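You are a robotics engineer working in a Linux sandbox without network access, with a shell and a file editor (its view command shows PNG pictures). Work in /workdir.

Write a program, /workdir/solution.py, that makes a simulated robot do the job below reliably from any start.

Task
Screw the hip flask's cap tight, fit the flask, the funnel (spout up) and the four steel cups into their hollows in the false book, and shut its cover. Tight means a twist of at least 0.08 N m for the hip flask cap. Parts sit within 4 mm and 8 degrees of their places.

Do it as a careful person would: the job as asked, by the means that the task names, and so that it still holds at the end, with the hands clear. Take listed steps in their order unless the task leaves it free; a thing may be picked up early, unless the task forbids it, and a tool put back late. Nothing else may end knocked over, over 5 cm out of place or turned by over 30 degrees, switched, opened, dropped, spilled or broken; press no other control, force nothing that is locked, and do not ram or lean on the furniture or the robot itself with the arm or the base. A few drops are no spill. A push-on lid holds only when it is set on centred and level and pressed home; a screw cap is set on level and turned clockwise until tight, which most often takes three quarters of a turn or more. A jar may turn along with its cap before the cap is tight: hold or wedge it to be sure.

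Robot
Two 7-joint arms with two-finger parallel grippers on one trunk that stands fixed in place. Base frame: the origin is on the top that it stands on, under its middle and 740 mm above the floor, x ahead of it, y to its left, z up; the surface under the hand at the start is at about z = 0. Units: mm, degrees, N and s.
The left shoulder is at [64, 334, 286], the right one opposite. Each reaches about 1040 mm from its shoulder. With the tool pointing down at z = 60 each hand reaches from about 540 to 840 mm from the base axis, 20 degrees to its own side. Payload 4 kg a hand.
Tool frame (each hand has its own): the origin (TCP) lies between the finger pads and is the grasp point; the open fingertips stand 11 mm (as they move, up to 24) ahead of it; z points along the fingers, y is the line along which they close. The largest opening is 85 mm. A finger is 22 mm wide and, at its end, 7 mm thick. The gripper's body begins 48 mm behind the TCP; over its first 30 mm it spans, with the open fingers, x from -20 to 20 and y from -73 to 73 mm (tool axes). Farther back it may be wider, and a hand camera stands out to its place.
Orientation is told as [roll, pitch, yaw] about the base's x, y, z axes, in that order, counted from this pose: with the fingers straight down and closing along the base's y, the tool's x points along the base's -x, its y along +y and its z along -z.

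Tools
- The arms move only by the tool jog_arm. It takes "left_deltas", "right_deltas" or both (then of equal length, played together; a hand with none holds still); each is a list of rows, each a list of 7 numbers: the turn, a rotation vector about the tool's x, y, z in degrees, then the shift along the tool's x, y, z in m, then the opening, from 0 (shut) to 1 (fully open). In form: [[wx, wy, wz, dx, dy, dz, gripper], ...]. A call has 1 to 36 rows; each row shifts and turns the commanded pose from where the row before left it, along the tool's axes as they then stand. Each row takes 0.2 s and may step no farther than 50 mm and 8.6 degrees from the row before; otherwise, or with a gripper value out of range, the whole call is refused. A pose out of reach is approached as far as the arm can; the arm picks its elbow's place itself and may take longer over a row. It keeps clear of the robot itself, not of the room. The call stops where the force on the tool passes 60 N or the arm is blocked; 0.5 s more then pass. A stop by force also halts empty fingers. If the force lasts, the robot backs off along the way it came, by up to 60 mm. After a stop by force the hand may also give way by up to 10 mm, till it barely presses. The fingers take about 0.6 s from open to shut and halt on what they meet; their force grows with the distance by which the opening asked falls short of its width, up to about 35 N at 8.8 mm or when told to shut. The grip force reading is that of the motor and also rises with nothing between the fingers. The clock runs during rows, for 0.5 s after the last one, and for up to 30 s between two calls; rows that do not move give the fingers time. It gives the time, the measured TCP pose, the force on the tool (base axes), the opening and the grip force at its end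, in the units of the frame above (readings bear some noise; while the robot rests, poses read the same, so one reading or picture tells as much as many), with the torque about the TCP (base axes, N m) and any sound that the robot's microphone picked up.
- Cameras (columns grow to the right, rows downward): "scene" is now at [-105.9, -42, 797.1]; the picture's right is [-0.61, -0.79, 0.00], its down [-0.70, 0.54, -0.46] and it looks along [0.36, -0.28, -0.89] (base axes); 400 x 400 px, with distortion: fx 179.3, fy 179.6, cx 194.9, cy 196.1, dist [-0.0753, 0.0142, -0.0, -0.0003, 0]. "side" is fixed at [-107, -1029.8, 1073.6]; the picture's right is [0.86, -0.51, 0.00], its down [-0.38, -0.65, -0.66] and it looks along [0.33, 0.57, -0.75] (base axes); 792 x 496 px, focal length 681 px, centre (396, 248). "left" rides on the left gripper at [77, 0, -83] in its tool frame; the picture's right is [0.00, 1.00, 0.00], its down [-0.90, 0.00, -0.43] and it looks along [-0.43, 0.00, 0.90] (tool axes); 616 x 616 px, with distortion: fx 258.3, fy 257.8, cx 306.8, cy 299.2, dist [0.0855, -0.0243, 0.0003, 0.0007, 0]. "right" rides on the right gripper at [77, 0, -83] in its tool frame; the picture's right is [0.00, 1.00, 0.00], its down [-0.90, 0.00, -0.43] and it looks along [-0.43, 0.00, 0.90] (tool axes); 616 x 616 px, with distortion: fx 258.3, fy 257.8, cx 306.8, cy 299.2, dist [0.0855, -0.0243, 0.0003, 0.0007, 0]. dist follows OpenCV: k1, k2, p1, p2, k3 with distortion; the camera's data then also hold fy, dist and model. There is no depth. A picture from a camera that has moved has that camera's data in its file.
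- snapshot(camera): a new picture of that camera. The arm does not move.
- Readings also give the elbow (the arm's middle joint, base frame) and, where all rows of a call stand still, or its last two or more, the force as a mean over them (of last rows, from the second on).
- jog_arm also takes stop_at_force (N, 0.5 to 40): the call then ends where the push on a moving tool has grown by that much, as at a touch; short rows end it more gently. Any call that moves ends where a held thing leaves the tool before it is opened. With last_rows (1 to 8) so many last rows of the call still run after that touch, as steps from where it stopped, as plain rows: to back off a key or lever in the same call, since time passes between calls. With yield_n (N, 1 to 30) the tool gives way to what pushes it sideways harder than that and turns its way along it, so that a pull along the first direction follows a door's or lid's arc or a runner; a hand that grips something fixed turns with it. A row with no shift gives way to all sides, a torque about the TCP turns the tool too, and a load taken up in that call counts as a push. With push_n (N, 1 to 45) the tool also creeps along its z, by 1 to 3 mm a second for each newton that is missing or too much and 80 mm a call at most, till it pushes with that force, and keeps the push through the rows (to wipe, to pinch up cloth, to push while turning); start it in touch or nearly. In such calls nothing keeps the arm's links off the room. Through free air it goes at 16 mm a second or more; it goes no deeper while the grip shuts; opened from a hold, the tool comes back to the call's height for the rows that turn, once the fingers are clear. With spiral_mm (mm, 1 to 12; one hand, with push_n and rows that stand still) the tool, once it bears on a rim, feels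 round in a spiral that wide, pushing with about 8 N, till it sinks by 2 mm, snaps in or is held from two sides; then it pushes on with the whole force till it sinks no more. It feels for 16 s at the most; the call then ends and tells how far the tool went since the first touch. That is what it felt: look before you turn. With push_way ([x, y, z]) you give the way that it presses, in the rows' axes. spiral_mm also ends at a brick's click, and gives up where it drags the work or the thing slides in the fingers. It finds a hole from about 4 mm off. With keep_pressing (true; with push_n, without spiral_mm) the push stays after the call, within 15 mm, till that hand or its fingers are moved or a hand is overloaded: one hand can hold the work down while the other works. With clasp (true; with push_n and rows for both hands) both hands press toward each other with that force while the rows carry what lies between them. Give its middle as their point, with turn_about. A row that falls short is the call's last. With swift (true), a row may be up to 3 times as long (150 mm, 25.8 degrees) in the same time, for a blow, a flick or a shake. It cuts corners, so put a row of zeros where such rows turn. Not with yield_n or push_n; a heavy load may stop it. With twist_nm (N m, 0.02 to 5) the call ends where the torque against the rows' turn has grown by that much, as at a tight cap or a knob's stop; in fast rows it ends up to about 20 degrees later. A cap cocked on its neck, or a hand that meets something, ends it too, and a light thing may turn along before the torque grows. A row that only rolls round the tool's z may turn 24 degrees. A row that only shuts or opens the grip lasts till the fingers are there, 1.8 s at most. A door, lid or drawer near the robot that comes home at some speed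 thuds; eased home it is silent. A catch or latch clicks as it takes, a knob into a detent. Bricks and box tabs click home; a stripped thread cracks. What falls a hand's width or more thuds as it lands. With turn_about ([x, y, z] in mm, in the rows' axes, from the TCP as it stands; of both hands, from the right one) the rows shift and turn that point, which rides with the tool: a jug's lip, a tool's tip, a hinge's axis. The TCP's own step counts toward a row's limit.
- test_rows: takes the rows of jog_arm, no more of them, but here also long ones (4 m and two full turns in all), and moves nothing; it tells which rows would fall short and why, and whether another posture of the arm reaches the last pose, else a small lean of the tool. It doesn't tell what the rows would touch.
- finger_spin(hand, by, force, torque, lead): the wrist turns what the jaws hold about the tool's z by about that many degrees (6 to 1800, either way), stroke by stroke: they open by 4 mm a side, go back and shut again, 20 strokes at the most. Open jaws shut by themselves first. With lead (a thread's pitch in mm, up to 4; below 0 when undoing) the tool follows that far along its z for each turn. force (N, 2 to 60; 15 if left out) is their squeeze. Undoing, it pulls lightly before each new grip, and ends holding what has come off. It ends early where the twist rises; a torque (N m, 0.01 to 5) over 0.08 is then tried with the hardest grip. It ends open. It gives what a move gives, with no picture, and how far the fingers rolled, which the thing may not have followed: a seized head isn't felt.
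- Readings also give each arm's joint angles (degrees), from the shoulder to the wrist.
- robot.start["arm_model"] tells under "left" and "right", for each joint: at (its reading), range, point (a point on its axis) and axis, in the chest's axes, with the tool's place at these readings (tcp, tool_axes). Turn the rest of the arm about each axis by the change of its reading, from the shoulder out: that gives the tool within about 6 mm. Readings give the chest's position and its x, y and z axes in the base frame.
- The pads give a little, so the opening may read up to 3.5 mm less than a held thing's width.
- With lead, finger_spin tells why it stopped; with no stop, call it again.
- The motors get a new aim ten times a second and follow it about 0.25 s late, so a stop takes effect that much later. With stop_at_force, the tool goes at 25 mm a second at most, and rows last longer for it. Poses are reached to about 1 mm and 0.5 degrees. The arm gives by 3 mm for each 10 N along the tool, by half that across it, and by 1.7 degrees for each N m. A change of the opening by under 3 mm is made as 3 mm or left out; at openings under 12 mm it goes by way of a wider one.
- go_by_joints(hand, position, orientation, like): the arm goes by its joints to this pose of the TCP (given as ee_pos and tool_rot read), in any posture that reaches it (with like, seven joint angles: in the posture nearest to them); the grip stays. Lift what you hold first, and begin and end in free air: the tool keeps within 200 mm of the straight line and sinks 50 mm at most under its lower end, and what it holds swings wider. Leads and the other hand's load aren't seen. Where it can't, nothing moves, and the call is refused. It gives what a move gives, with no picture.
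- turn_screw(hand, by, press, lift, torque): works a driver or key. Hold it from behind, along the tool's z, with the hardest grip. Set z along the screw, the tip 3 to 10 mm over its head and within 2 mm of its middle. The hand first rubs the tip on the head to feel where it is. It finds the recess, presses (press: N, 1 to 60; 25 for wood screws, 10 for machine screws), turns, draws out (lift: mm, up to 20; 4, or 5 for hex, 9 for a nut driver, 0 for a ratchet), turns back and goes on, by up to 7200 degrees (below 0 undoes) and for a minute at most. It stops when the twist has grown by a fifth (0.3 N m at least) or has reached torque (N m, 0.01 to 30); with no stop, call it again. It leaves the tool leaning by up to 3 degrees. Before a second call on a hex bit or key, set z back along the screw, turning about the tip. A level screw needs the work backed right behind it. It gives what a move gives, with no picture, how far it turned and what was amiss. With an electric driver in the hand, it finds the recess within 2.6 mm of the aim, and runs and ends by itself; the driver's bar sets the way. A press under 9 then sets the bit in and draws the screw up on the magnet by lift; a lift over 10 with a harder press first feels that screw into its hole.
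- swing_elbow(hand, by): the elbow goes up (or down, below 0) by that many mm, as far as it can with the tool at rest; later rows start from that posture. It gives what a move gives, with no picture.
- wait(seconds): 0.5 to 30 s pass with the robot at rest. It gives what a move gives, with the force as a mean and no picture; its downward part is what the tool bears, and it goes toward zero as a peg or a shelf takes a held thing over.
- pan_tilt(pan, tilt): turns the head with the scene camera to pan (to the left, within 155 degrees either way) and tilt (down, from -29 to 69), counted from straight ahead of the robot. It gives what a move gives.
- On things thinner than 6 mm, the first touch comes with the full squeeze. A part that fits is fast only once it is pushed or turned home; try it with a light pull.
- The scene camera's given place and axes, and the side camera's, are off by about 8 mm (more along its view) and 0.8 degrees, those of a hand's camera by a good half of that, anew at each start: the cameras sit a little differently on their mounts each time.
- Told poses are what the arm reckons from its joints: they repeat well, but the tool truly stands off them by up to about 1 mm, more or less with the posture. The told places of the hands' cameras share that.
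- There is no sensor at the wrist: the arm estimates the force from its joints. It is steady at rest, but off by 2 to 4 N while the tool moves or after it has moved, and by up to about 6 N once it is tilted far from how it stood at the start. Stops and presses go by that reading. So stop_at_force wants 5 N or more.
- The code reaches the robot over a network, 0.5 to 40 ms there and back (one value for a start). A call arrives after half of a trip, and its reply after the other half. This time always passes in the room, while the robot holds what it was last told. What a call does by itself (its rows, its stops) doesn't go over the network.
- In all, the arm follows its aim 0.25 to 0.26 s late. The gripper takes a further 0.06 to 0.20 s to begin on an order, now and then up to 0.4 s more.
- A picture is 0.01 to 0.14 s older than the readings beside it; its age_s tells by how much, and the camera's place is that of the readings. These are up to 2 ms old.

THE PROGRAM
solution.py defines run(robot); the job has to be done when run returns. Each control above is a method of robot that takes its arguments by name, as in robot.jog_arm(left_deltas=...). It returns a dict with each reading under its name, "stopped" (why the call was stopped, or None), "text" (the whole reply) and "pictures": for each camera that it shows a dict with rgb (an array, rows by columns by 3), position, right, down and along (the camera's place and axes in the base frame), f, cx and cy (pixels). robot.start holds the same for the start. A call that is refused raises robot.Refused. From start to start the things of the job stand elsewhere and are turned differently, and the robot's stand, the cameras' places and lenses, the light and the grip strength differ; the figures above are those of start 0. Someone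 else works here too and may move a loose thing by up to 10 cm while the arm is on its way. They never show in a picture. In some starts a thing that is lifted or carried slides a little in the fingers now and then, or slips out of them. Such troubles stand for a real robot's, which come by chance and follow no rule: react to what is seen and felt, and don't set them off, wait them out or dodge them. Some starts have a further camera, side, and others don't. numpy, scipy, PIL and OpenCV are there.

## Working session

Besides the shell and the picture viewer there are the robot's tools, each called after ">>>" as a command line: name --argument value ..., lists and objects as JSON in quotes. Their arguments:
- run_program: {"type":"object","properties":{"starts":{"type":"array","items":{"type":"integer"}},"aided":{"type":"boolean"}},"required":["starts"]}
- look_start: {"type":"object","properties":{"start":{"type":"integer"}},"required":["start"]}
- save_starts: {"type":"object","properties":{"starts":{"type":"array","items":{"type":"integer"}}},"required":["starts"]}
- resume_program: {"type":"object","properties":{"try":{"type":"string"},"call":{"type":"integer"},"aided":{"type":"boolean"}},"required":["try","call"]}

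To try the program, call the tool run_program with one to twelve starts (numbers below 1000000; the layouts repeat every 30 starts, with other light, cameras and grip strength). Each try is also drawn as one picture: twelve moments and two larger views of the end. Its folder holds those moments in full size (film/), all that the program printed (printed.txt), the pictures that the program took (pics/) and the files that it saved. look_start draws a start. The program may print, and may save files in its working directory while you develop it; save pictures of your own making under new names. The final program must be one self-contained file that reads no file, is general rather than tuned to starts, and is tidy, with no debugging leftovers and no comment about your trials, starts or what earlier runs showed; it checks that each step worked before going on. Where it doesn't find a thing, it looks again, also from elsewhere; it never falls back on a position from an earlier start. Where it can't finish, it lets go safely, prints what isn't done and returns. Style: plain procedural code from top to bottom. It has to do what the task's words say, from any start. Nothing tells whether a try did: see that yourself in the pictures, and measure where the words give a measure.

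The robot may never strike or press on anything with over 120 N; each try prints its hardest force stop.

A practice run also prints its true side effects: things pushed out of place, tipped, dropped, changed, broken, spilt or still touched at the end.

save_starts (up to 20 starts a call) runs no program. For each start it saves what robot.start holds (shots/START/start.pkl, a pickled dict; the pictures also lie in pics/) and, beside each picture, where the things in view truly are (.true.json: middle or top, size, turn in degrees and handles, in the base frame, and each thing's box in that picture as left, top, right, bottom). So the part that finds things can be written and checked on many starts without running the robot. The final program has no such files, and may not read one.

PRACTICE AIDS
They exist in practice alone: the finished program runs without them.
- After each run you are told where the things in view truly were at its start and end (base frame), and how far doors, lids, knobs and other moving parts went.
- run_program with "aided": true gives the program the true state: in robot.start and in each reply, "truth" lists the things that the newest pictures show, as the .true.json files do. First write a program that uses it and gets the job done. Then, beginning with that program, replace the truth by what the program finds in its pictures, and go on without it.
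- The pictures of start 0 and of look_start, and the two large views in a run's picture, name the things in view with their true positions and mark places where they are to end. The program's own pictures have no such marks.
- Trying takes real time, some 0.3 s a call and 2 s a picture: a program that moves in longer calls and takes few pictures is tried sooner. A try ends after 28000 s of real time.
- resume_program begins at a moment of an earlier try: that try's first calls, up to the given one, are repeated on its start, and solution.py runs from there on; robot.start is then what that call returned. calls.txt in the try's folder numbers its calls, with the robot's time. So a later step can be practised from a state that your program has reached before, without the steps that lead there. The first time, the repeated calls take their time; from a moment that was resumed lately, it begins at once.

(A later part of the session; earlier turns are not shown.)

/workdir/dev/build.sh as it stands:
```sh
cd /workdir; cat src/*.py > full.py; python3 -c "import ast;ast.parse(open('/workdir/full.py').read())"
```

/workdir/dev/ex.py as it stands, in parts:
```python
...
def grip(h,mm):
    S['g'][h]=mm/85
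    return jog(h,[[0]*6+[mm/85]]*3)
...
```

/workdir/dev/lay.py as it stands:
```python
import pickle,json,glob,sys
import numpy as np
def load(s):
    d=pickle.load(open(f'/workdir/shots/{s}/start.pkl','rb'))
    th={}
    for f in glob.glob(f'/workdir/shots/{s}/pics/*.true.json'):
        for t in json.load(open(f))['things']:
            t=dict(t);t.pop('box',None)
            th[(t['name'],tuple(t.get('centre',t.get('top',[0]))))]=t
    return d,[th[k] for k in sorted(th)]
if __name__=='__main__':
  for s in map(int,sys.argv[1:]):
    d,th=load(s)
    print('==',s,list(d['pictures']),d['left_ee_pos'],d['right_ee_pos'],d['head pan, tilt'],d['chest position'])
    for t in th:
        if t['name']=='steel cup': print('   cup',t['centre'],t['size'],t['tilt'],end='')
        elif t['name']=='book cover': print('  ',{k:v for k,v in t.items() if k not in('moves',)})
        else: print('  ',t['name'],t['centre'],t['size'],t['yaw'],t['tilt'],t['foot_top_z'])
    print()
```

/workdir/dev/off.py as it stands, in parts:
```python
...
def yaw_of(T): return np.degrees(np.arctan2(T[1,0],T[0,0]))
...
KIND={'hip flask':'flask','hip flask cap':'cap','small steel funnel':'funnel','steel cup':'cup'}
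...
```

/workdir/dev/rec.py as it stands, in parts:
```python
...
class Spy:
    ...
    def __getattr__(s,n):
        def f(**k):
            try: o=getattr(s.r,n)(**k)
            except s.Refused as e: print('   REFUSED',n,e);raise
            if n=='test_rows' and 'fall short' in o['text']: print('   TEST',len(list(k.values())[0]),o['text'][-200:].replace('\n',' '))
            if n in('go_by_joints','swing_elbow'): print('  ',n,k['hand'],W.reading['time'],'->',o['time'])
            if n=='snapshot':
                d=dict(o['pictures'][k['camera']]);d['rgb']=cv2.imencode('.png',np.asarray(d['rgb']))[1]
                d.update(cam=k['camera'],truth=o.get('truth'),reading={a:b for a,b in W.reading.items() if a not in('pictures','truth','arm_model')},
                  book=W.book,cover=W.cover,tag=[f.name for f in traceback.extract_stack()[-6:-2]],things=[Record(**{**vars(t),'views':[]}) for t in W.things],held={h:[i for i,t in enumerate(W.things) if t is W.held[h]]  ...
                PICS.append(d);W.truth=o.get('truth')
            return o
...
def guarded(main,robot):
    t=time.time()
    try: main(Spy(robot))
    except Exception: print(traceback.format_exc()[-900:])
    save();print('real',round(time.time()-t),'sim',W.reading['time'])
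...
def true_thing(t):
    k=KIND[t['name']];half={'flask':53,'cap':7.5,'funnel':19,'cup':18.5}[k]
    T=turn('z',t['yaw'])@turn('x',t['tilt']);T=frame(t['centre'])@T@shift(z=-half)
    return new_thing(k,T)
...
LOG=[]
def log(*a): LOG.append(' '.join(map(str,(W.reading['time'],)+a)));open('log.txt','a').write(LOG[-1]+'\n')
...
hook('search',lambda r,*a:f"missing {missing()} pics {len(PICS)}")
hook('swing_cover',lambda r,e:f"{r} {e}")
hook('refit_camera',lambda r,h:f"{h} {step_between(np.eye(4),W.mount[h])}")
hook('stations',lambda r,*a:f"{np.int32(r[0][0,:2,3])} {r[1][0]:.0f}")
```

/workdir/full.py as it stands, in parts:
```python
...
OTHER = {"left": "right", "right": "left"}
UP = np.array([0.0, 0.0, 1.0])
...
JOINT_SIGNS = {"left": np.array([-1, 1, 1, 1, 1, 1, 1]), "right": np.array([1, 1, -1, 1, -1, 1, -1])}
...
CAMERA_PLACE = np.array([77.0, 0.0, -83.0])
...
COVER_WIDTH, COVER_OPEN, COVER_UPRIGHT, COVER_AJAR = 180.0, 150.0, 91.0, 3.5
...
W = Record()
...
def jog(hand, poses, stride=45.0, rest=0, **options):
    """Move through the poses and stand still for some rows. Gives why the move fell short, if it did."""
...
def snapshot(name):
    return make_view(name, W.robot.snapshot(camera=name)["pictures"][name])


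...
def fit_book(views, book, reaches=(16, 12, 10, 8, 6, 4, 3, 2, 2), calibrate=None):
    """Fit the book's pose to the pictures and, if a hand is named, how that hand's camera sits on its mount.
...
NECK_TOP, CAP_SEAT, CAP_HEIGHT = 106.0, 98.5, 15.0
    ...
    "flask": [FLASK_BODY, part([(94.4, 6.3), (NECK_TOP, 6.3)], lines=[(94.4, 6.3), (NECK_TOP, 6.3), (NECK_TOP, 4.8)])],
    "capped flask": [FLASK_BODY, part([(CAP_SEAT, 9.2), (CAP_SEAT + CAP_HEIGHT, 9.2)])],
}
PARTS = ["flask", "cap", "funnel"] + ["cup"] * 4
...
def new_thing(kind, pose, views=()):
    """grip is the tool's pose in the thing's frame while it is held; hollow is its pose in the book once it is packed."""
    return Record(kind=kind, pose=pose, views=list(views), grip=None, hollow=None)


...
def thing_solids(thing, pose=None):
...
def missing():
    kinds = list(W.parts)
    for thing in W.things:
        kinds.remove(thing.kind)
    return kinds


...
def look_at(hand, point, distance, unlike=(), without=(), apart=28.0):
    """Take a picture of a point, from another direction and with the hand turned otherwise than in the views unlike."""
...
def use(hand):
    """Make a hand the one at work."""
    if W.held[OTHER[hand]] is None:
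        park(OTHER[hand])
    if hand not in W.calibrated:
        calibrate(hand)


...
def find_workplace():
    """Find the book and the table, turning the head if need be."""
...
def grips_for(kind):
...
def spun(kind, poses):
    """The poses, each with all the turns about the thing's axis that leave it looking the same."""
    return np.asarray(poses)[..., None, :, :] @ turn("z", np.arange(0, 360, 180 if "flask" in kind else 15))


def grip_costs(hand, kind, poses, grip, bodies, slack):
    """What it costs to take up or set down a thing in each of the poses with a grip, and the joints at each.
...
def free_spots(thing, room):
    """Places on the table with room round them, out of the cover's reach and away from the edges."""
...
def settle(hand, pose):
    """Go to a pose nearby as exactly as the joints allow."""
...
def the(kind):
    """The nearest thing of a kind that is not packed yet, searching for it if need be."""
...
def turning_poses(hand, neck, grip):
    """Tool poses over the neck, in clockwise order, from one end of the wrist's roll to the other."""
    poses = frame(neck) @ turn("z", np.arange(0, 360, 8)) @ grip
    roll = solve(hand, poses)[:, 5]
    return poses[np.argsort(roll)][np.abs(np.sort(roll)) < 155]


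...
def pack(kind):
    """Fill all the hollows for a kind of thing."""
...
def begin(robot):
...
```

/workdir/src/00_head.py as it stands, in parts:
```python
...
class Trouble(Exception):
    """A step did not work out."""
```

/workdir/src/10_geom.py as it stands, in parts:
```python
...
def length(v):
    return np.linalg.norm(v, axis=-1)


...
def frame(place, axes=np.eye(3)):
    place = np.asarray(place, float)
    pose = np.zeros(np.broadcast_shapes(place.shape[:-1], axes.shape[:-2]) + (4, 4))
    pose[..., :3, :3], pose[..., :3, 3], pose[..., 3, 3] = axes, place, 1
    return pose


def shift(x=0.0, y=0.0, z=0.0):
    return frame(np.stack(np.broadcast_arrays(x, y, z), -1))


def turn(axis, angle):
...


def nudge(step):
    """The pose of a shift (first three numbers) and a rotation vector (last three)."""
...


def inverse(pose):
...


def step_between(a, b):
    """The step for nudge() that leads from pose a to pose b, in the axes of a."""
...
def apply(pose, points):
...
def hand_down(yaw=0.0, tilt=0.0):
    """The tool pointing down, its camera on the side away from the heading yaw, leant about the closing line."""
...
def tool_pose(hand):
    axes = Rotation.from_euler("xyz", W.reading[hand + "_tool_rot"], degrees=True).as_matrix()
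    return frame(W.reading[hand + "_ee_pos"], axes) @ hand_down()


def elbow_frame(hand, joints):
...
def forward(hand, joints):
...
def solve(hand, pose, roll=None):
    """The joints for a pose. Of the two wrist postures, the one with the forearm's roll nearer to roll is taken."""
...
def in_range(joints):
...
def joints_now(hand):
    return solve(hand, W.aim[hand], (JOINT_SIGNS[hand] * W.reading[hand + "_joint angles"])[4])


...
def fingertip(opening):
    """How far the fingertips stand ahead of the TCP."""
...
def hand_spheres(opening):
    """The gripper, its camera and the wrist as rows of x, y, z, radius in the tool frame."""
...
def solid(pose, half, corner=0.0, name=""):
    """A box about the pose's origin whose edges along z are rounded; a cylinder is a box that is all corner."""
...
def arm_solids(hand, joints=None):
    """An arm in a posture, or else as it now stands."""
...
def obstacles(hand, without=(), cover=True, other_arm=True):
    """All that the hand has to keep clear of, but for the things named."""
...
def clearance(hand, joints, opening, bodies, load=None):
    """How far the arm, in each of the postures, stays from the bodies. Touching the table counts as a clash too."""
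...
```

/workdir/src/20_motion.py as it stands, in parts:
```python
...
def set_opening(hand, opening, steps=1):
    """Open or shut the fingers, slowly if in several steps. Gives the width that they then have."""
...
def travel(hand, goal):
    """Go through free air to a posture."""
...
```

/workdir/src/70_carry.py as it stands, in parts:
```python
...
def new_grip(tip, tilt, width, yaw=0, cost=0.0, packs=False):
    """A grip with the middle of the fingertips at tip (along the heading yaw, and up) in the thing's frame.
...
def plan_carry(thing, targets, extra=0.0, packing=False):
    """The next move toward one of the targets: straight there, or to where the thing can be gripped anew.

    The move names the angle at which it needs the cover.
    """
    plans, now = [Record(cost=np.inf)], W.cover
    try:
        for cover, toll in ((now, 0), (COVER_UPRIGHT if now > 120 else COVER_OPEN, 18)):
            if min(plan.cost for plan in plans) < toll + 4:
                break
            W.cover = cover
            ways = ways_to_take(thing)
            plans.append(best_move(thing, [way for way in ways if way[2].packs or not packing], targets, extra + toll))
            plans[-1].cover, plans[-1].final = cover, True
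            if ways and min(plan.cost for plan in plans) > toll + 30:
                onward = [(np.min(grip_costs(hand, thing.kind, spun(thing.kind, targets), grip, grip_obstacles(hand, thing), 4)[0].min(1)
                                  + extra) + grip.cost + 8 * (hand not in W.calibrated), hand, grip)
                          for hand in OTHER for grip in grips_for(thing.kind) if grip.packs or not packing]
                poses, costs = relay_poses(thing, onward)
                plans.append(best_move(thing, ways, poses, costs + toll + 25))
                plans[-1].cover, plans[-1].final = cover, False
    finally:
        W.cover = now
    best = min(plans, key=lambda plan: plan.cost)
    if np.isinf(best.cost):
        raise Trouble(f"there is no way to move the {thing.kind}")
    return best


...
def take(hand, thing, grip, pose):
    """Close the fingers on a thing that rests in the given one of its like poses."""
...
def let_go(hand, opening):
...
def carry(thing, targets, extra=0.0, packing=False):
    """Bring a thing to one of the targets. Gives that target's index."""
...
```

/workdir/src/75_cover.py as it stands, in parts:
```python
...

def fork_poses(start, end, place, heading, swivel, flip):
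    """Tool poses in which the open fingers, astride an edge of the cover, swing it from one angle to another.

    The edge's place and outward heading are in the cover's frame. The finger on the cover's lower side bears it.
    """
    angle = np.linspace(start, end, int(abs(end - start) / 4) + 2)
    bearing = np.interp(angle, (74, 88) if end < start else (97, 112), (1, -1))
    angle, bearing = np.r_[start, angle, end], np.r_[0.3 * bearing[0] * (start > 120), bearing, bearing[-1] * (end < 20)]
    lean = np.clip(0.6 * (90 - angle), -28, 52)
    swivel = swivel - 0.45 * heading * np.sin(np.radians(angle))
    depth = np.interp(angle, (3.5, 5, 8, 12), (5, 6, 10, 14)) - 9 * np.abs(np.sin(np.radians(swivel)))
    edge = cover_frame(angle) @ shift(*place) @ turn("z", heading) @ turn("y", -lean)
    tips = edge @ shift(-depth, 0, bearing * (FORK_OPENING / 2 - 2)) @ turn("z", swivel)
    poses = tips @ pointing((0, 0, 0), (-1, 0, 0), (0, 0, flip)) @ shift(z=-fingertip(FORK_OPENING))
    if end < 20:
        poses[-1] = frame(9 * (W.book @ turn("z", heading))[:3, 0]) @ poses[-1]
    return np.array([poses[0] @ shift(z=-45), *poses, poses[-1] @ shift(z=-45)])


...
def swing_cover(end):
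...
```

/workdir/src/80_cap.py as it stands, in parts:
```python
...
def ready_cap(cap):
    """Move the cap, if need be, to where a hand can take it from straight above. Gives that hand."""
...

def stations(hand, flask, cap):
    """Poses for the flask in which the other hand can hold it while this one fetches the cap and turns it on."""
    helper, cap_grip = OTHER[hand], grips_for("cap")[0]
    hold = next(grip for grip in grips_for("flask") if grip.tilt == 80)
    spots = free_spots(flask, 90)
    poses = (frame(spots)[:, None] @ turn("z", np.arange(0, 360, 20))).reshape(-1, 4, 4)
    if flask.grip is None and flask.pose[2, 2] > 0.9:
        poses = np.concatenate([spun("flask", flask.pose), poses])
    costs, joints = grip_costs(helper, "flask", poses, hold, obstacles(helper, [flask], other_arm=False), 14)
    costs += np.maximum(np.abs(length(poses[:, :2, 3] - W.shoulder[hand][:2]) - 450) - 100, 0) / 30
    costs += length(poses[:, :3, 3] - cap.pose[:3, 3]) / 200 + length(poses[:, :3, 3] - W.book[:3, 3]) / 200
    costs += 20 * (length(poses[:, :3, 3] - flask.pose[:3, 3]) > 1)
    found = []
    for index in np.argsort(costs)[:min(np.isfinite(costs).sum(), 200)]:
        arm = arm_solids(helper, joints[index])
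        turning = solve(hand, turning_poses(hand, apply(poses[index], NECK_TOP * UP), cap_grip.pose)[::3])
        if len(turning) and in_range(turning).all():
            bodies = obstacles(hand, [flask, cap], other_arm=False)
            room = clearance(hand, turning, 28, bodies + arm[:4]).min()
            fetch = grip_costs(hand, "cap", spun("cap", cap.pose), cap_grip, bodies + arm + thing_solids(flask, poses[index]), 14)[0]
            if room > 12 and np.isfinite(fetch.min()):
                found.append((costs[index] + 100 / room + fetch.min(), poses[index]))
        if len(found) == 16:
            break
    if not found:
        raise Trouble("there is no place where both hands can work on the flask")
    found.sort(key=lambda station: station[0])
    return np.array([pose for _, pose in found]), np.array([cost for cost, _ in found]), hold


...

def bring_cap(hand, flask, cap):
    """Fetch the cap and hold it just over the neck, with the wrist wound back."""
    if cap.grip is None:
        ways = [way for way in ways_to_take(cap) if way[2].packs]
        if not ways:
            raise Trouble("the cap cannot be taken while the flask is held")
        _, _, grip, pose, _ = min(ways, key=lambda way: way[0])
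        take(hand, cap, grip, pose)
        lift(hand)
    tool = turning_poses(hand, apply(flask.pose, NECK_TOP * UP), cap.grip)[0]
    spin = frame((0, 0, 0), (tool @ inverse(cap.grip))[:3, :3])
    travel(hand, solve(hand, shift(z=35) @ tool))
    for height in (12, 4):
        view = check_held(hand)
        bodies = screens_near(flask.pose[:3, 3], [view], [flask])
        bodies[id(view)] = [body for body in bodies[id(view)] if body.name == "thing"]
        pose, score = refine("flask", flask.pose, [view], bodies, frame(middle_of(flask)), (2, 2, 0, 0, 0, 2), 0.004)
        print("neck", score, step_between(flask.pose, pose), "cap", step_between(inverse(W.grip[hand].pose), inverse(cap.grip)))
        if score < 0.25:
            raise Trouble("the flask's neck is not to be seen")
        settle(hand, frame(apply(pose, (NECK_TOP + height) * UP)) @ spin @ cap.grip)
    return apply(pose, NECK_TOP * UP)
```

>>> run_program --starts '[9]' --aided true

```text
start 9: the program ran to its end; ended at 83 s after 61 calls; force stops 0; side effects: none; picture: runs/013_start9/film.png
truly, at the start (base frame, mm): false book middle [387.0, -287.0, 24.0], turned -77.0 degrees; hip flask middle [272.0, -589.0, 53.0], turned 12.0 degrees; small steel funnel middle [363.0, -573.0, 19.0], turned -133.0 degrees; steel cup middle [285.0, -454.0, 18.0], turned -139.0 degrees; steel cup middle [483.0, -529.0, 18.0], turned 156.0 degrees; steel cup middle [158.0, -81.0, 18.0], turned 53.0 degrees; steel cup middle [31.0, -206.0, 18.0], turned 104.0 degrees; hip flask cap middle [373.0, -664.0, 8.0], turned -16.0 degrees; book cover middle [349.0, -123.0, 94.0], turned to 150.0 degrees (shut 0.0, open 150.0)
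truly, at the end (base frame, mm): false book middle [387.0, -287.0, 24.0], turned -77.0 degrees; hip flask middle [272.0, -589.0, 53.0], turned 12.0 degrees; small steel funnel middle [363.0, -573.0, 19.0], turned -133.0 degrees; steel cup middle [285.0, -454.0, 18.0], turned -139.0 degrees; steel cup middle [483.0, -529.0, 18.0], turned 156.0 degrees; steel cup middle [158.0, -81.0, 18.0], turned 53.0 degrees; steel cup middle [31.0, -206.0, 18.0], turned 104.0 degrees; hip flask cap middle [373.0, -664.0, 8.0], turned -16.0 degrees
truly, parts that move: book cover turns from 0 (shut) to 150 (open) degrees: 150 at the start, 150 to 150 on the way, 150 at the end
   swing_elbow right 12.2 -> 13.4
   swing_elbow right 20.8 -> 22.4
   swing_elbow right 38.6 -> 39.8
   swing_elbow right 78.6 -> 79.7
Traceback (most recent call last):
  File "/workdir/dev/rec.py", line 27, in guarded
    try: main(Spy(robot))
         ~~~~^^^^^^^^^^^^
  File "solution.py", line 9, in main
    hold_flask(h,flask,cap)
    ~~~~~~~~~~^^^^^^^^^^^^^
  File "/workdir/full.py", line 1585, in hold_flask
    poses, costs, hold = stations(hand, flask, cap)
                         ~~~~~~~~^^^^^^^^^^^^^^^^^^
  File "/workdir/dev/rec.py", line 57, in g
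    try: r=f(*a,**k)
           ~^^^^^^^^
  File "/workdir/full.py", line 1578, in stations
    raise Trouble("there is no place where both hands can work on the flask")
full.Trouble: there is no place where both hands can work on the flask

real 100 sim 82.8
```

```bash
cd /workdir; cat runs/013*/log.txt
```

```text
16.4 refit_camera right [ 1.8  0.5 -1.6 -0.  -0.6  0.4] 
58.0 refit_camera right [ 1.5  0.5 -1.4  0.  -0.6  0.4] 
58.0 identify [153 -71] cup 0 0.61 n4 
58.0 identify [ 490 -538] cup 0 0.60 n4 
58.0 identify [ 271 -580] cap 0 0.39 n3 
58.0 identify [ 367 -576] funnel 0 0.65 n4 
58.0 identify [ 373 -660] cap 0 0.75 n4 
67.7 identify [ 372 -664] cap 0 0.75 n4 (3s)
67.7 identify [ 300 -462] cup 0 0.58 n4 
67.7 identify [  17 -211] cup 0 0.67 n4 
67.7 identify [ 271 -580] flask 0 0.51 n3 
82.8 identify [ 271 -589] flask 0 0.64 n4 (3s)
82.8 search missing [] pics 17 (98s)
82.8 stations TROUBLE there is no place where both hands can work on the flask [0.19, 0.16]
```

```bash
cd /workdir; wc -l src/*
cat > dev/fake.py <<'E'
# kinematic stand-in for the robot, to exercise the planners on all layouts
import off,os,rec
from rec import *
from off import load
from lay import load
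class Fake:
    class Refused(Exception): pass
    def __init__(s,d): s.start=d;s.r={k:v for k,v in d.items() if k!='pictures'};s.r['stopped']=None;s.T={};s.q={}
    def jog_arm(s,**k):
        h='left' if 'left_deltas' in k else 'right';T=s.T.get(h,tool_pose(h));q=s.q.get(h,solve(h,T))
        for r in k[h+'_deltas']:
            assert length(np.array(r[:3]))<=8.6 and length(np.array(r[3:6]))<=.05 and 0<=r[6]<=1,r
            T=T@nudge(np.r_[np.array(r[3:6])*1000,r[:3]]);q=solve(h,T,q[3])
        s.put(h,T,q,len(k[h+'_deltas'])*.2+.5);s.r[h+'_width']=max(r[6]*85,getattr(s,'w',{}).get(h,0));return s.r
    def put(s,h,T,q,dt):
        s.T[h],s.q[h]=T,q;s.r=dict(s.r);s.r['time']=round(s.r['time']+dt,1)
        s.r.update({h+'_ee_pos':T[:3,3].copy(),h+'_tool_rot':Rotation.from_matrix((T@inverse(hand_down()))[:3,:3]).as_euler('xyz',degrees=True),h+'_joint angles':JOINT_SIGNS[h]*np.insert(q,2,0),h+'_elbow':elbow_frame(h,q)[:3,3]})
    def go_by_joints(s,hand,like,**k):
        log('BYJOINTS');q=np.delete(JOINT_SIGNS[hand]*like,2);s.put(hand,forward(hand,q),q,8);return s.r
    def test_rows(s,**k): return {'text':''}
HID={16:[('cup',265,-557),('funnel',191,-469)]}
exec(open('/workdir/dev/hid.py').read()) if os.path.exists('/workdir/dev/hid.py') else 0
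def setup(s):
    d,th=load(s);begin(Fake(d));f=f'/workdir/shots/{s}/wp.pkl'
    if not os.path.exists(f): find_workplace();pickle.dump({k:getattr(W,k) for k in('table','table_x','table_y','grain','walls')},open(f,'wb'))
    W.__dict__.update(pickle.load(open(f,'rb')));b=[t for t in th if t['name']=='false book'][0];W.book=shift(*b['centre'][:2])@turn('z',b['yaw'])
    W.things=[true_thing(t) for t in th if t['name'] in KIND]+[new_thing(k,shift(x,y)) for k,x,y in HID.get(s,[])]
    for i,k in enumerate(missing()): W.things.append(new_thing(k,W.book@shift(-170,-40+80*i)))
    W.robot.w={}
def cal(h):
    V=[]
    for _ in range(3): V.append(look_at(h,apply(W.book,(0,0,25)),270,V))
    W.calibrated.add(h)
full.calibrate=cal
full.look=lambda h:Record(name=h,tool=tool_pose(h),told=tool_pose(h)@frame(CAMERA_PLACE))
full.check_resting=lambda h,t,*a:None;full.check_held=lambda h:None;full.fit_book=lambda v,b,*a:(b,0,0)
_take,_let=full.take,full.let_go
def tk(h,t,g,p,*a): W.robot.w[h]=g.width;return _take(h,t,g,p,*a)
def lg(h,o): W.robot.w[h]=0;return _let(h,o)
full.take,full.let_go=tk,lg
E
cat > dev/f1.py <<'E'
from fake import *
setup(9);use('right');flask,cap=the('flask'),the('cap');hand,helper='right','left'
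hold = next(grip for grip in grips_for("flask") if grip.tilt == 80);spots = free_spots(flask, 90);print(len(spots))
poses = (frame(spots)[:, None] @ turn("z", np.arange(0, 360, 20))).reshape(-1, 4, 4)
costs, joints = grip_costs(helper, "flask", poses, hold, obstacles(helper, [flask], other_arm=False), 14);print(np.isfinite(costs).sum())
g=grips_for('cap')[0]
for i in np.argsort(costs)[:100:10]:
    arm=arm_solids(helper,joints[i]);q=solve(hand, turning_poses(hand, apply(poses[i], NECK_TOP * UP), g.pose)[::3])
    print(poses[i,:2,3],round(yaw_of(poses[i])),costs[i].round(1),joints[i],in_range(q).all(),np.array([clearance(hand,q,28,[b]).min() for b in arm]),grip_costs(hand, "cap", spun("cap", cap.pose), g,obstacles(hand, [flask, cap], other_arm=False), 14)[0].min())
E
cd dev; python3 f1.py
```

```text
   38 src/00_head.py
  270 src/10_geom.py
  148 src/20_motion.py
  127 src/30_cam.py
  109 src/40_book.py
  112 src/45_things.py
  132 src/50_find.py
  214 src/60_look.py
  305 src/70_carry.py
   57 src/75_cover.py
  102 src/80_cap.py
   22 src/85_pack.py
   15 src/90_run.py
 1651 totalTraceback (most recent call last):
  File "/workdir/dev/f1.py", line 2, in <module>
    setup(9);use('right');flask,cap=the('flask'),the('cap');hand,helper='right','left'
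             ~~~^^^^^^^^^
  File "/workdir/full.py", line 1048, in use
    park(OTHER[hand])
    ~~~~^^^^^^^^^^^^^
  File "/workdir/full.py", line 973, in park
    go_to_best(hand, joints, costs - np.minimum(away, 450) / 25, "out of the way")
    ~~~~~~~~~~^^^^^^^^^^^^^^^^^^^^^^^^^^^^^^^^^^^^^^^^^^^^^^^^^^^^^^^^^^^^^^^^^^^^
  File "/workdir/full.py", line 943, in go_to_best
    return travel(hand, joints[index])
  File "/workdir/full.py", line 449, in travel
    move(hand, forward(hand, part), 49.0, rest=1)
    ~~~~^^^^^^^^^^^^^^^^^^^^^^^^^^^^^^^^^^^^^^^^^
  File "/workdir/full.py", line 348, in move
    why = jog(hand, poses, stride, rest, **options)
  File "/workdir/full.py", line 341, in jog
    why = take_reading(hand, W.robot.jog_arm(**{hand + "_deltas": rows[first:first + 36]}, **options))
  File "/workdir/dev/rec.py", line 59, in g
    m=after(r,*a,**k)
  File "/workdir/dev/rec.py", line 69, in <lambda>
    hook('take_reading',lambda r,h,rep:f"{h} {rep[h+'_ee_pos']} {extra(rep)}" if extra(rep) else None)
                                                                                 ~~~~~^^^^^
  File "/workdir/dev/rec.py", line 47, in extra
    def extra(r): return {k:v for k,v in r.items() if v and not k.startswith(('left_','right_','chest','head','text','truth','pictures','time','stopped in')) and 'allow a turn' not in k}
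                                                      ^
ValueError: The truth value of an array with more than one element is ambiguous. Use a.any() or a.all()
```

```bash
cd /workdir/dev; sed -i "s/if v and not k.startswith(('left_','right_','chest','head','text','truth','pictures','time','stopped in')) and 'allow a turn' not in k}/if not k.startswith(('left_','right_','chest','head','text','truth','pictures','time','stopped in','arm_model')) and 'allow a turn' not in k and v}/" rec.py; python3 f1.py
```

```text
39
0
[143.2  59.2] 0 inf [0. 0. 0. 0. 0. 0.] True [60. 60. 60. 60. 60. 60. 60. 60. 60.] 0.2
[143.2  59.2] -160 inf [0. 0. 0. 0. 0. 0.] True [60. 60. 60. 60. 60. 60. 60. 60. 60.] 0.2
[213.9  59.5] 40 inf [0. 0. 0. 0. 0. 0.] True [60. 60. 60. 60. 60. 60. 60. 60. 60.] 0.2
[213.9  59.5] -120 inf [0. 0. 0. 0. 0. 0.] True [60. 60. 60. 60. 60. 60. 60. 60. 60.] 0.2
[249.1  95. ] 80 inf [0. 0. 0. 0. 0. 0.] True [60. 60. 60. 60. 60. 60. 60. 60. 60.] 0.2
[249.1  95. ] -80 inf [0. 0. 0. 0. 0. 0.] True [60. 60. 60. 60. 60. 60. 60. 60. 60.] 0.2
[284.3 130.6] 120 inf [0. 0. 0. 0. 0. 0.] True [60. 60. 60. 60. 60. 60. 60. 60. 60.] 0.2
[284.3 130.6] -40 inf [0. 0. 0. 0. 0. 0.] True [60. 60. 60. 60. 60. 60. 60. 60. 60.] 0.2
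[284.6  59.8] 160 inf [0. 0. 0. 0. 0. 0.] True [60. 60. 60. 60. 60. 60. 60. 60. 60.] 0.2
[319.8  95.4] 0 inf [0. 0. 0. 0. 0. 0.] True [60. 60. 60. 60. 60. 60. 60. 60. 60.] 0.2
```

```bash
cd /workdir/dev; cat > f2.py <<'E'
from fake import *
setup(9);use('right');flask,cap=the('flask'),the('cap');hand,helper='right','left'
hold = next(grip for grip in grips_for("flask") if grip.tilt == 80);spots = free_spots(flask, 90);print(np.int32(apply(inverse(W.table),spots)[:,:2]).tolist())
poses = (frame(spots)[:, None] @ turn("z", np.arange(0, 360, 20))).reshape(-1, 4, 4)
q=solve(helper,poses@hold.pose);ok=in_range(q);print(ok.sum())
B=obstacles(helper, [flask], other_arm=False)
for i in np.flatnonzero(ok)[::6]: print(apply(inverse(W.table),poses[i,:3,3]),q[i],[(b.name,round(c)) for b in B for c in clearance(helper,q[i:i+1],72,[b]) if c<10])
E
python3 f2.py
```

```text
[[59, 142], [110, 192], [110, 242], [110, 292], [160, 242], [160, 292], [210, 292], [560, 292], [610, 242], [610, 292], [660, 242], [660, 292], [710, 92], [710, 142], [710, 192], [710, 242], [710, 292], [760, 92], [760, 142], [760, 192], [760, 242], [760, 292], [810, -107], [810, 42], [810, 92], [810, 142], [810, 192], [810, 242], [810, 292], [860, -157], [860, -107], [860, -57], [860, -7], [860, 42], [860, 92], [860, 142], [860, 192], [860, 242], [860, 292]]
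94
[ 60.  142.9   0. ] [-149.9   81.1  136.9   71.9   64.   143.6] [('trunk', -5), ('trunk', 3), ('unseen', -86)]
[110.  242.9   0. ] [-124.7   81.6  137.4   76.8   66.8  141.5] [('trunk', -14)]
[160.  242.9   0. ] [-21.8  78.5  69.4 -32.9 107.3 163. ] [('wall', -138)]
[210.  292.9   0. ] [-94.8  82.  137.8 100.4  85.6 140.2] [('trunk', -7), ('trunk', -26), ('trunk', -36)]
[560.  292.9   0. ] [-53.1  72.3  99.3 -23.9 -72.3   3.5] [('book', 7), ('book', 6), ('cover', -33)]
[610.  242.9   0. ] [-45.3  73.3  92.    5.1 -65.3  -1.3] [('book', 5), ('book', 5), ('cover', -39)]
[610.  292.9   0. ] [-39.4  73.3  91.6  11.5 -65.2  -3. ] [('cover', -9)]
[660.  242.9   0. ] [-45.2  75.5  81.    5.6 -56.6  -2.3] [('cover', -51)]
[660.  292.9   0. ] [-51.6  76.2  77.9 -25.8 -56.2  11.1] [('book', -2), ('book', 0), ('cover', -60)]
[710.  142.9   0. ] [ -37.    91.1   32.7 -103.2   53.9  124.7] [('cover', 7), ('wall', -9)]
[710.  192.9   0. ] [-50.1  79.   67.7  -0.1 -46.7   0.1] [('book', -4), ('book', -5), ('cover', -45)]
[710.  242.9   0. ] [-55.7  80.5  62.7 -35.1 -47.9  20.5] [('book', -1), ('book', -9), ('cover', -26)]
[760.   92.9   0. ] [-48.9  87.8  41.5  38.4 -34.8 -29.2] [('book', 0), ('book', 3), ('book', 0), ('cover', -13)]
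[760.  192.9   0. ] [-40.3  87.8  41.4  50.3 -39.4 -37.2] [('cover', -10)]
[760.  292.9   0. ] [-31.8  90.5  34.2  63.9 -42.7 -48.6] [('wall', -64)]
[810.  242.9   0. ] [-45.1  91.3  32.2  11.9 -23.9 -10.1] [('cover', -13)]
```

```bash
cd /workdir; python3 - <<'E'
s=open('src/80_cap.py').read()
a=s.index('def stations');b=s.index('def bring_cap')
s=s[:a]+'''def holding_grips():
    """Grips low on the flask's body that leave room for the other hand above."""
    grips = []
    for tilt, height in ((80, 44), (70, 30), (-62, 56), (-54, 46)):
        grips += [new_grip((-10, height), tilt, 58, 90), new_grip((-3, height), tilt, 20)]
    return grips


def stations(hand, flask, cap):
    """Poses for the flask in which the other hand can hold it while this one fetches the cap and turns it on.

    They are given as (cost, pose, the other hand's grip), the best first.
    """
    helper, cap_grip, holds = OTHER[hand], grips_for("cap")[0], holding_grips()
    poses = (frame(free_spots(flask, 75))[:, None] @ turn("z", np.arange(0, 360, 20))).reshape(-1, 4, 4)
    if flask.grip is None and flask.pose[2, 2] > 0.9:
        poses = np.concatenate([spun("flask", flask.pose), poses])
    over = solve(hand, shift(*poses[:, :2, 3].T, 160) @ hand_down())
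    poses = poses[in_range(over * (1, 1, 1, 1, 1, 0))]
    costs, joints = map(np.array, zip(*[grip_costs(helper, "flask", poses, hold, obstacles(helper, [flask], other_arm=False), 14)
                                        for hold in holds]))
    costs += np.maximum(np.abs(length(poses[:, :2, 3] - W.shoulder[hand][:2]) - 450) - 120, 0) / 30
    costs += length(poses[:, :3, 3] - cap.pose[:3, 3]) / 150 + 20 * (length(poses[:, :3, 3] - flask.pose[:3, 3]) > 1)
    bodies, found = obstacles(hand, [flask, cap], other_arm=False), []
    for i, j in zip(*np.unravel_index(np.argsort(costs, None)[:min(np.isfinite(costs).sum(), 300)], costs.shape)):
        arm, holder = arm_solids(helper, joints[i, j]), hand_spheres(holds[i].width)
        balls = [solid(frame(centre), [radius] * 3, radius, "arm")
                 for centre, radius in zip(apply(poses[j] @ holds[i].pose, holder[:, :3]), holder[:, 3]) if 15 < radius < 30]
        turning = solve(hand, turning_poses(hand, apply(poses[j], CAP_SEAT * UP), cap_grip.pose)[::3])
        room = clearance(hand, turning, 28, bodies + arm[:5] + balls).min()
        if room > 8:
            fetch = grip_costs(hand, "cap", spun("cap", cap.pose), cap_grip, bodies + arm + thing_solids(flask, poses[j]), 14)[0]
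            found += [(costs[i, j] + 100 / room + fetch.min(), poses[j], holds[i])] * bool(np.isfinite(fetch.min()))
        if len(found) == 20:
            break
    return sorted(found, key=lambda station: station[0])


def hold_flask(hand, flask, cap):
    """Stand the flask where the hand can cap it, and have the other hand hold it there."""
    found = stations(hand, flask, cap)
    if not found:
        swing_cover(other_cover_angle())
        raise Trouble("there is no place where both hands can work on the flask")
    costs, poses, holds = zip(*found)
    index = 0 if length(poses[0][:3, 3] - flask.pose[:3, 3]) < 1 else carry(flask, np.array(poses), np.array(costs) - costs[0])
    pose = min(spun("flask", flask.pose), key=lambda pose: length(step_between(pose, poses[index])))
    take(OTHER[hand], flask, holds[index], pose)


'''+s[b:]
open('src/80_cap.py','w').write(s)
s=open('src/70_carry.py').read()
s=s.replace("(COVER_UPRIGHT if now > 120 else COVER_OPEN, 18)","(other_cover_angle(), 18)")
open('src/70_carry.py','w').write(s)
s=open('src/75_cover.py').read()
s=s.replace("def fork_poses",'''def other_cover_angle():
    """The cover stays put wide open, and by the friction of its hinge also upright."""
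    return COVER_UPRIGHT if W.cover > 120 else COVER_OPEN


def fork_poses''')
open('src/75_cover.py','w').write(s)
s=open('dev/rec.py').read()
s=s.replace('''f"{np.int32(r[0][0,:2,3])} {r[1][0]:.0f}")''','''f"{len(r)} {np.int32(r[0][1][:2,3])} {r[0][0]:.0f} tilt {r[0][2].tilt} w{r[0][2].width}" if r else 'NONE')''')
open('dev/rec.py','w').write(s)
E
sh dev/build.sh; cd dev; cat > f1.py <<'E'
from fake import *
full.screens_near=lambda p,v,*a:{id(v[0]):[]};full.refine=lambda k,p,*a:(p,1)
full.print=lambda *a:0
for s in (map(int,sys.argv[2:]) if sys.argv[2:] else range(int(sys.argv[1]),30,2)):
    LOG.clear();t=time.time();res='ok'
    try:
        setup(s);use(min(OTHER,key=lambda h:length(W.shoulder[h]-W.book[:3,3])));flask,cap=the('flask'),the('cap')
        h=ready_cap(cap)
        try: hold_flask(h,flask,cap)
        except Trouble: hold_flask(h,flask,cap)
        bring_cap(h,flask,cap);W.things=[x for x in W.things if x is not cap];W.parts=['capped flask']+PARTS[2:];flask.kind='capped flask'
        full.let_go(h,34);full.let_go(OTHER[h],W.grip[OTHER[h]].width+14)
        for k in('capped flask','funnel','cup'): pack(k)
        full.swing_cover(COVER_AJAR)
    except Trouble as e: res='FAIL '+str(e)+' '+str([f.name for f in traceback.extract_tb(e.__traceback__) if f.name!='g'][1:])
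    o=[]
    for l in LOG:
        w=l.split()
        if w[1]=='take' and w[2]!='TROUBLE': o.append(w[2][0].upper()+{'flask':'F','capped':'G','cap':'c','funnel':'N','cup':'u'}[w[3]]+w[w.index('tilt')+1])
        if w[1]=='swing_cover': o.append('cov'+w[2][0]+w[3])
        if w[1]=='BYJOINTS' or 'NONE' in w: o.append(w[1])
    print(s,f"{W.reading['time']:.0f}s cpu{time.time()-t:.0f}",' '.join(o),res,flush=True)
    if sys.argv[1]=='v': print('\n'.join(LOG))
E
export OMP_NUM_THREADS=1 OPENBLAS_NUM_THREADS=1; (python3 f1.py 0 >/tmp/a 2>&1 & python3 f1.py 1 >/tmp/b 2>&1; wait); sort -n /tmp/a /tmp/b
```

```text
0 89s cpu6 RF-15 LF80 Rc0 FAIL there is no way to move the capped flask ['pack', 'carry', 'plan_carry']
1 104s cpu7 Rc-15 RF-15 LF80 Rc0 FAIL there is no way to move the capped flask ['pack', 'carry', 'plan_carry']
2 84s cpu7 RF-15 LF80 Rc0 FAIL there is no way to move the capped flask ['pack', 'carry', 'plan_carry']
3 65s cpu5 RF15 LF-62 FAIL there is no clear way for the right hand ['bring_cap', 'tk', 'take', 'travel']
4 102s cpu6 RF80 LF-62 Rc0 FAIL there is no way to move the capped flask ['pack', 'carry', 'plan_carry']
5 89s cpu5 RF-15 LF-62 Rc0 FAIL there is no way to move the capped flask ['pack', 'carry', 'plan_carry']
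6 92s cpu6 RF0 LF80 Rc0 FAIL there is no way to move the capped flask ['pack', 'carry', 'plan_carry']
7 10s cpu4  FAIL there is no way to take the cap ['ready_cap']
8 105s cpu6 RF-15 LF80 Rc0 FAIL there is no way to move the capped flask ['pack', 'carry', 'plan_carry']
9 86s cpu3 RF0 LF-62 Rc0 FAIL there is no way to move the capped flask ['pack', 'carry', 'plan_carry']
10 87s cpu5 RF0 LF80 Rc0 FAIL there is no way to move the capped flask ['pack', 'carry', 'plan_carry']
11 90s cpu6 RF0 LF80 Rc0 FAIL there is no way to move the capped flask ['pack', 'carry', 'plan_carry']
12 91s cpu5 RF0 LF80 Rc0 FAIL there is no way to move the capped flask ['pack', 'carry', 'plan_carry']
13 64s cpu6 RF0 LF-62 FAIL there is no clear way for the right hand ['bring_cap', 'tk', 'take', 'travel']
14 72s cpu7 RF-62 Lc0 FAIL there is no way to move the capped flask ['pack', 'carry', 'plan_carry']
15 40s cpu5 stations covr91.0 stations covr150.0 FAIL there is no place where both hands can work on the flask ['hold_flask']
16 85s cpu5 RF0 LF80 Rc0 FAIL there is no way to move the capped flask ['pack', 'carry', 'plan_carry']
17 66s cpu6 RF0 LF-62 FAIL there is no clear way for the right hand ['bring_cap', 'tk', 'take', 'travel']
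18 107s cpu6 Rc-15 RF0 LF80 Rc0 FAIL there is no way to move the capped flask ['pack', 'carry', 'plan_carry']
19 66s cpu5 RF-45 LF-62 FAIL there is no clear way for the right hand ['bring_cap', 'tk', 'take', 'travel']
20 62s cpu5 RF0 LF-62 FAIL there is no clear way for the right hand ['bring_cap', 'tk', 'take', 'travel']
21 89s cpu6 RF0 LF80 Rc0 FAIL there is no way to move the capped flask ['pack', 'carry', 'plan_carry']
22 54s cpu7 RF-15 FAIL there is no clear way for the left hand ['hold_flask', 'tk', 'take', 'travel']
23 87s cpu5 RF0 LF80 Rc0 FAIL there is no way to move the capped flask ['pack', 'carry', 'plan_carry']
24 96s cpu6 RF0 LF80 Rc0 FAIL there is no way to move the capped flask ['pack', 'carry', 'plan_carry']
25 96s cpu6 RF0 LF80 Rc0 FAIL there is no way to move the capped flask ['pack', 'carry', 'plan_carry']
26 110s cpu6 Rc-30 RF0 LF80 Rc0 FAIL there is no way to move the capped flask ['pack', 'carry', 'plan_carry']
27 86s cpu6 RF0 LF80 Rc0 FAIL there is no way to move the capped flask ['pack', 'carry', 'plan_carry']
28 67s cpu5 RF-30 LF80 FAIL there is no clear way for the right hand ['bring_cap', 'tk', 'take', 'travel']
29 104s cpu7 covr91.0 RF0 LF80 Rc0 FAIL there is no way to move the capped flask ['pack', 'carry', 'plan_carry']
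```

```bash
cd /workdir; cp solution.py dev/sol_cap.py; cat > solution.py <<'E'
import sys; sys.path.insert(0,'/workdir/dev')
from rec import *
def run(robot): guarded(main,robot)
def main(robot):
    begin(robot);find_workplace();h='right';use(h)
    set_opening(h,58)
    w=W.reading[h+'_width']
    yaw=min((90,-90),key=lambda a:abs(solve(h,W.book@hand_down(a))[5]))
    P=lambda x,z:W.book@shift(x+w/2,-42,z+fingertip(w))@hand_down(yaw)
    travel(h,solve(h,P(-50,70)))
    for d in(24,28,31,34,37):
        full.settle(h,P(-50,47-min(d,24)))
        if d>28: set_opening(h,36);w=W.reading[h+'_width'];full.settle(h,P(-50,23))
        full.settle(h,P(-50,47-d));b0=fit_book([snapshot(h)],W.book)[0];W.book=b0
        full.settle(h,P(-64,47-d));x=apply(inverse(b0),tool_pose(h)[:3,3])[0]-w/2;b1=fit_book([snapshot(h)],W.book)[0]
        s=step_between(b0@shift(-77,-42),b1@shift(-77,-42));print(d,w,'pad x',round(x,1),'moved',s[[0,1,5]],'thickness<=',round(77+x-s[0],1),W.reading[h+'_wrist_force'])
        W.book=b1;full.settle(h,P(-50,47-d))
    full.settle(h,P(-60,24));jog(h,[P(-60,4)],2,stop_at_force=7);print(tool_pose(h)[2,3]-fingertip(w));snapshot(h)
E
```

```text
(no output)
```

>>> run_program --starts '[9]' --aided true

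```text
start 9: the program ran to its end; ended at 76 s after 75 calls; force stops 0; side effects: wk book is still touched; picture: runs/014_start9/film.png
truly, at the start (base frame, mm): false book middle [387.0, -287.0, 24.0], turned -77.0 degrees; hip flask middle [272.0, -589.0, 53.0], turned 12.0 degrees; small steel funnel middle [363.0, -573.0, 19.0], turned -133.0 degrees; steel cup middle [285.0, -454.0, 18.0], turned -139.0 degrees; steel cup middle [483.0, -529.0, 18.0], turned 156.0 degrees; steel cup middle [158.0, -81.0, 18.0], turned 53.0 degrees; steel cup middle [31.0, -206.0, 18.0], turned 104.0 degrees; hip flask cap middle [373.0, -664.0, 8.0], turned -16.0 degrees; book cover middle [349.0, -123.0, 94.0], turned to 150.0 degrees (shut 0.0, open 150.0)
truly, at the end (base frame, mm): false book middle [386.0, -285.0, 24.0], turned -77.0 degrees; hip flask middle [272.0, -589.0, 53.0], turned 12.0 degrees; small steel funnel middle [363.0, -573.0, 19.0], turned -133.0 degrees; steel cup middle [285.0, -454.0, 18.0], turned -139.0 degrees; steel cup middle [483.0, -529.0, 18.0], turned 156.0 degrees; steel cup middle [158.0, -81.0, 18.0], turned 53.0 degrees; steel cup middle [31.0, -206.0, 18.0], turned 104.0 degrees; hip flask cap middle [373.0, -664.0, 8.0], turned -16.0 degrees; book cover middle [350.0, -121.0, 94.0], turned to 150.0 degrees (shut 0.0, open 150.0)
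truly, parts that move: book cover turns from 0 (shut) to 150 (open) degrees: 150 at the start, 150 to 150 on the way, 150 at the end
   swing_elbow right 12.1 -> 13.2
24 58.5 pad x -64.3 moved [-0.3 -0.1  0. ] thickness<= 13.0 [-0.9, -3.1, -1.2]
28 58.5 pad x -64.3 moved [-0.6 -0.5 -0.1] thickness<= 13.3 [1.6, -1.0, -0.6]
31 36.5 pad x -64.1 moved [-0.5 -0.1 -0.1] thickness<= 13.4 [3.1, -3.7, 1.3]
34 36.5 pad x -63.9 moved [-0.4 -0.  -0.1] thickness<= 13.4 [1.7, -4.3, -0.8]
37 36.5 pad x -63.8 moved [-0.8 -0.1 -0.1] thickness<= 14.0 [1.2, -3.4, 1.6]
7.486298464635219
real 80 sim 75.7
```

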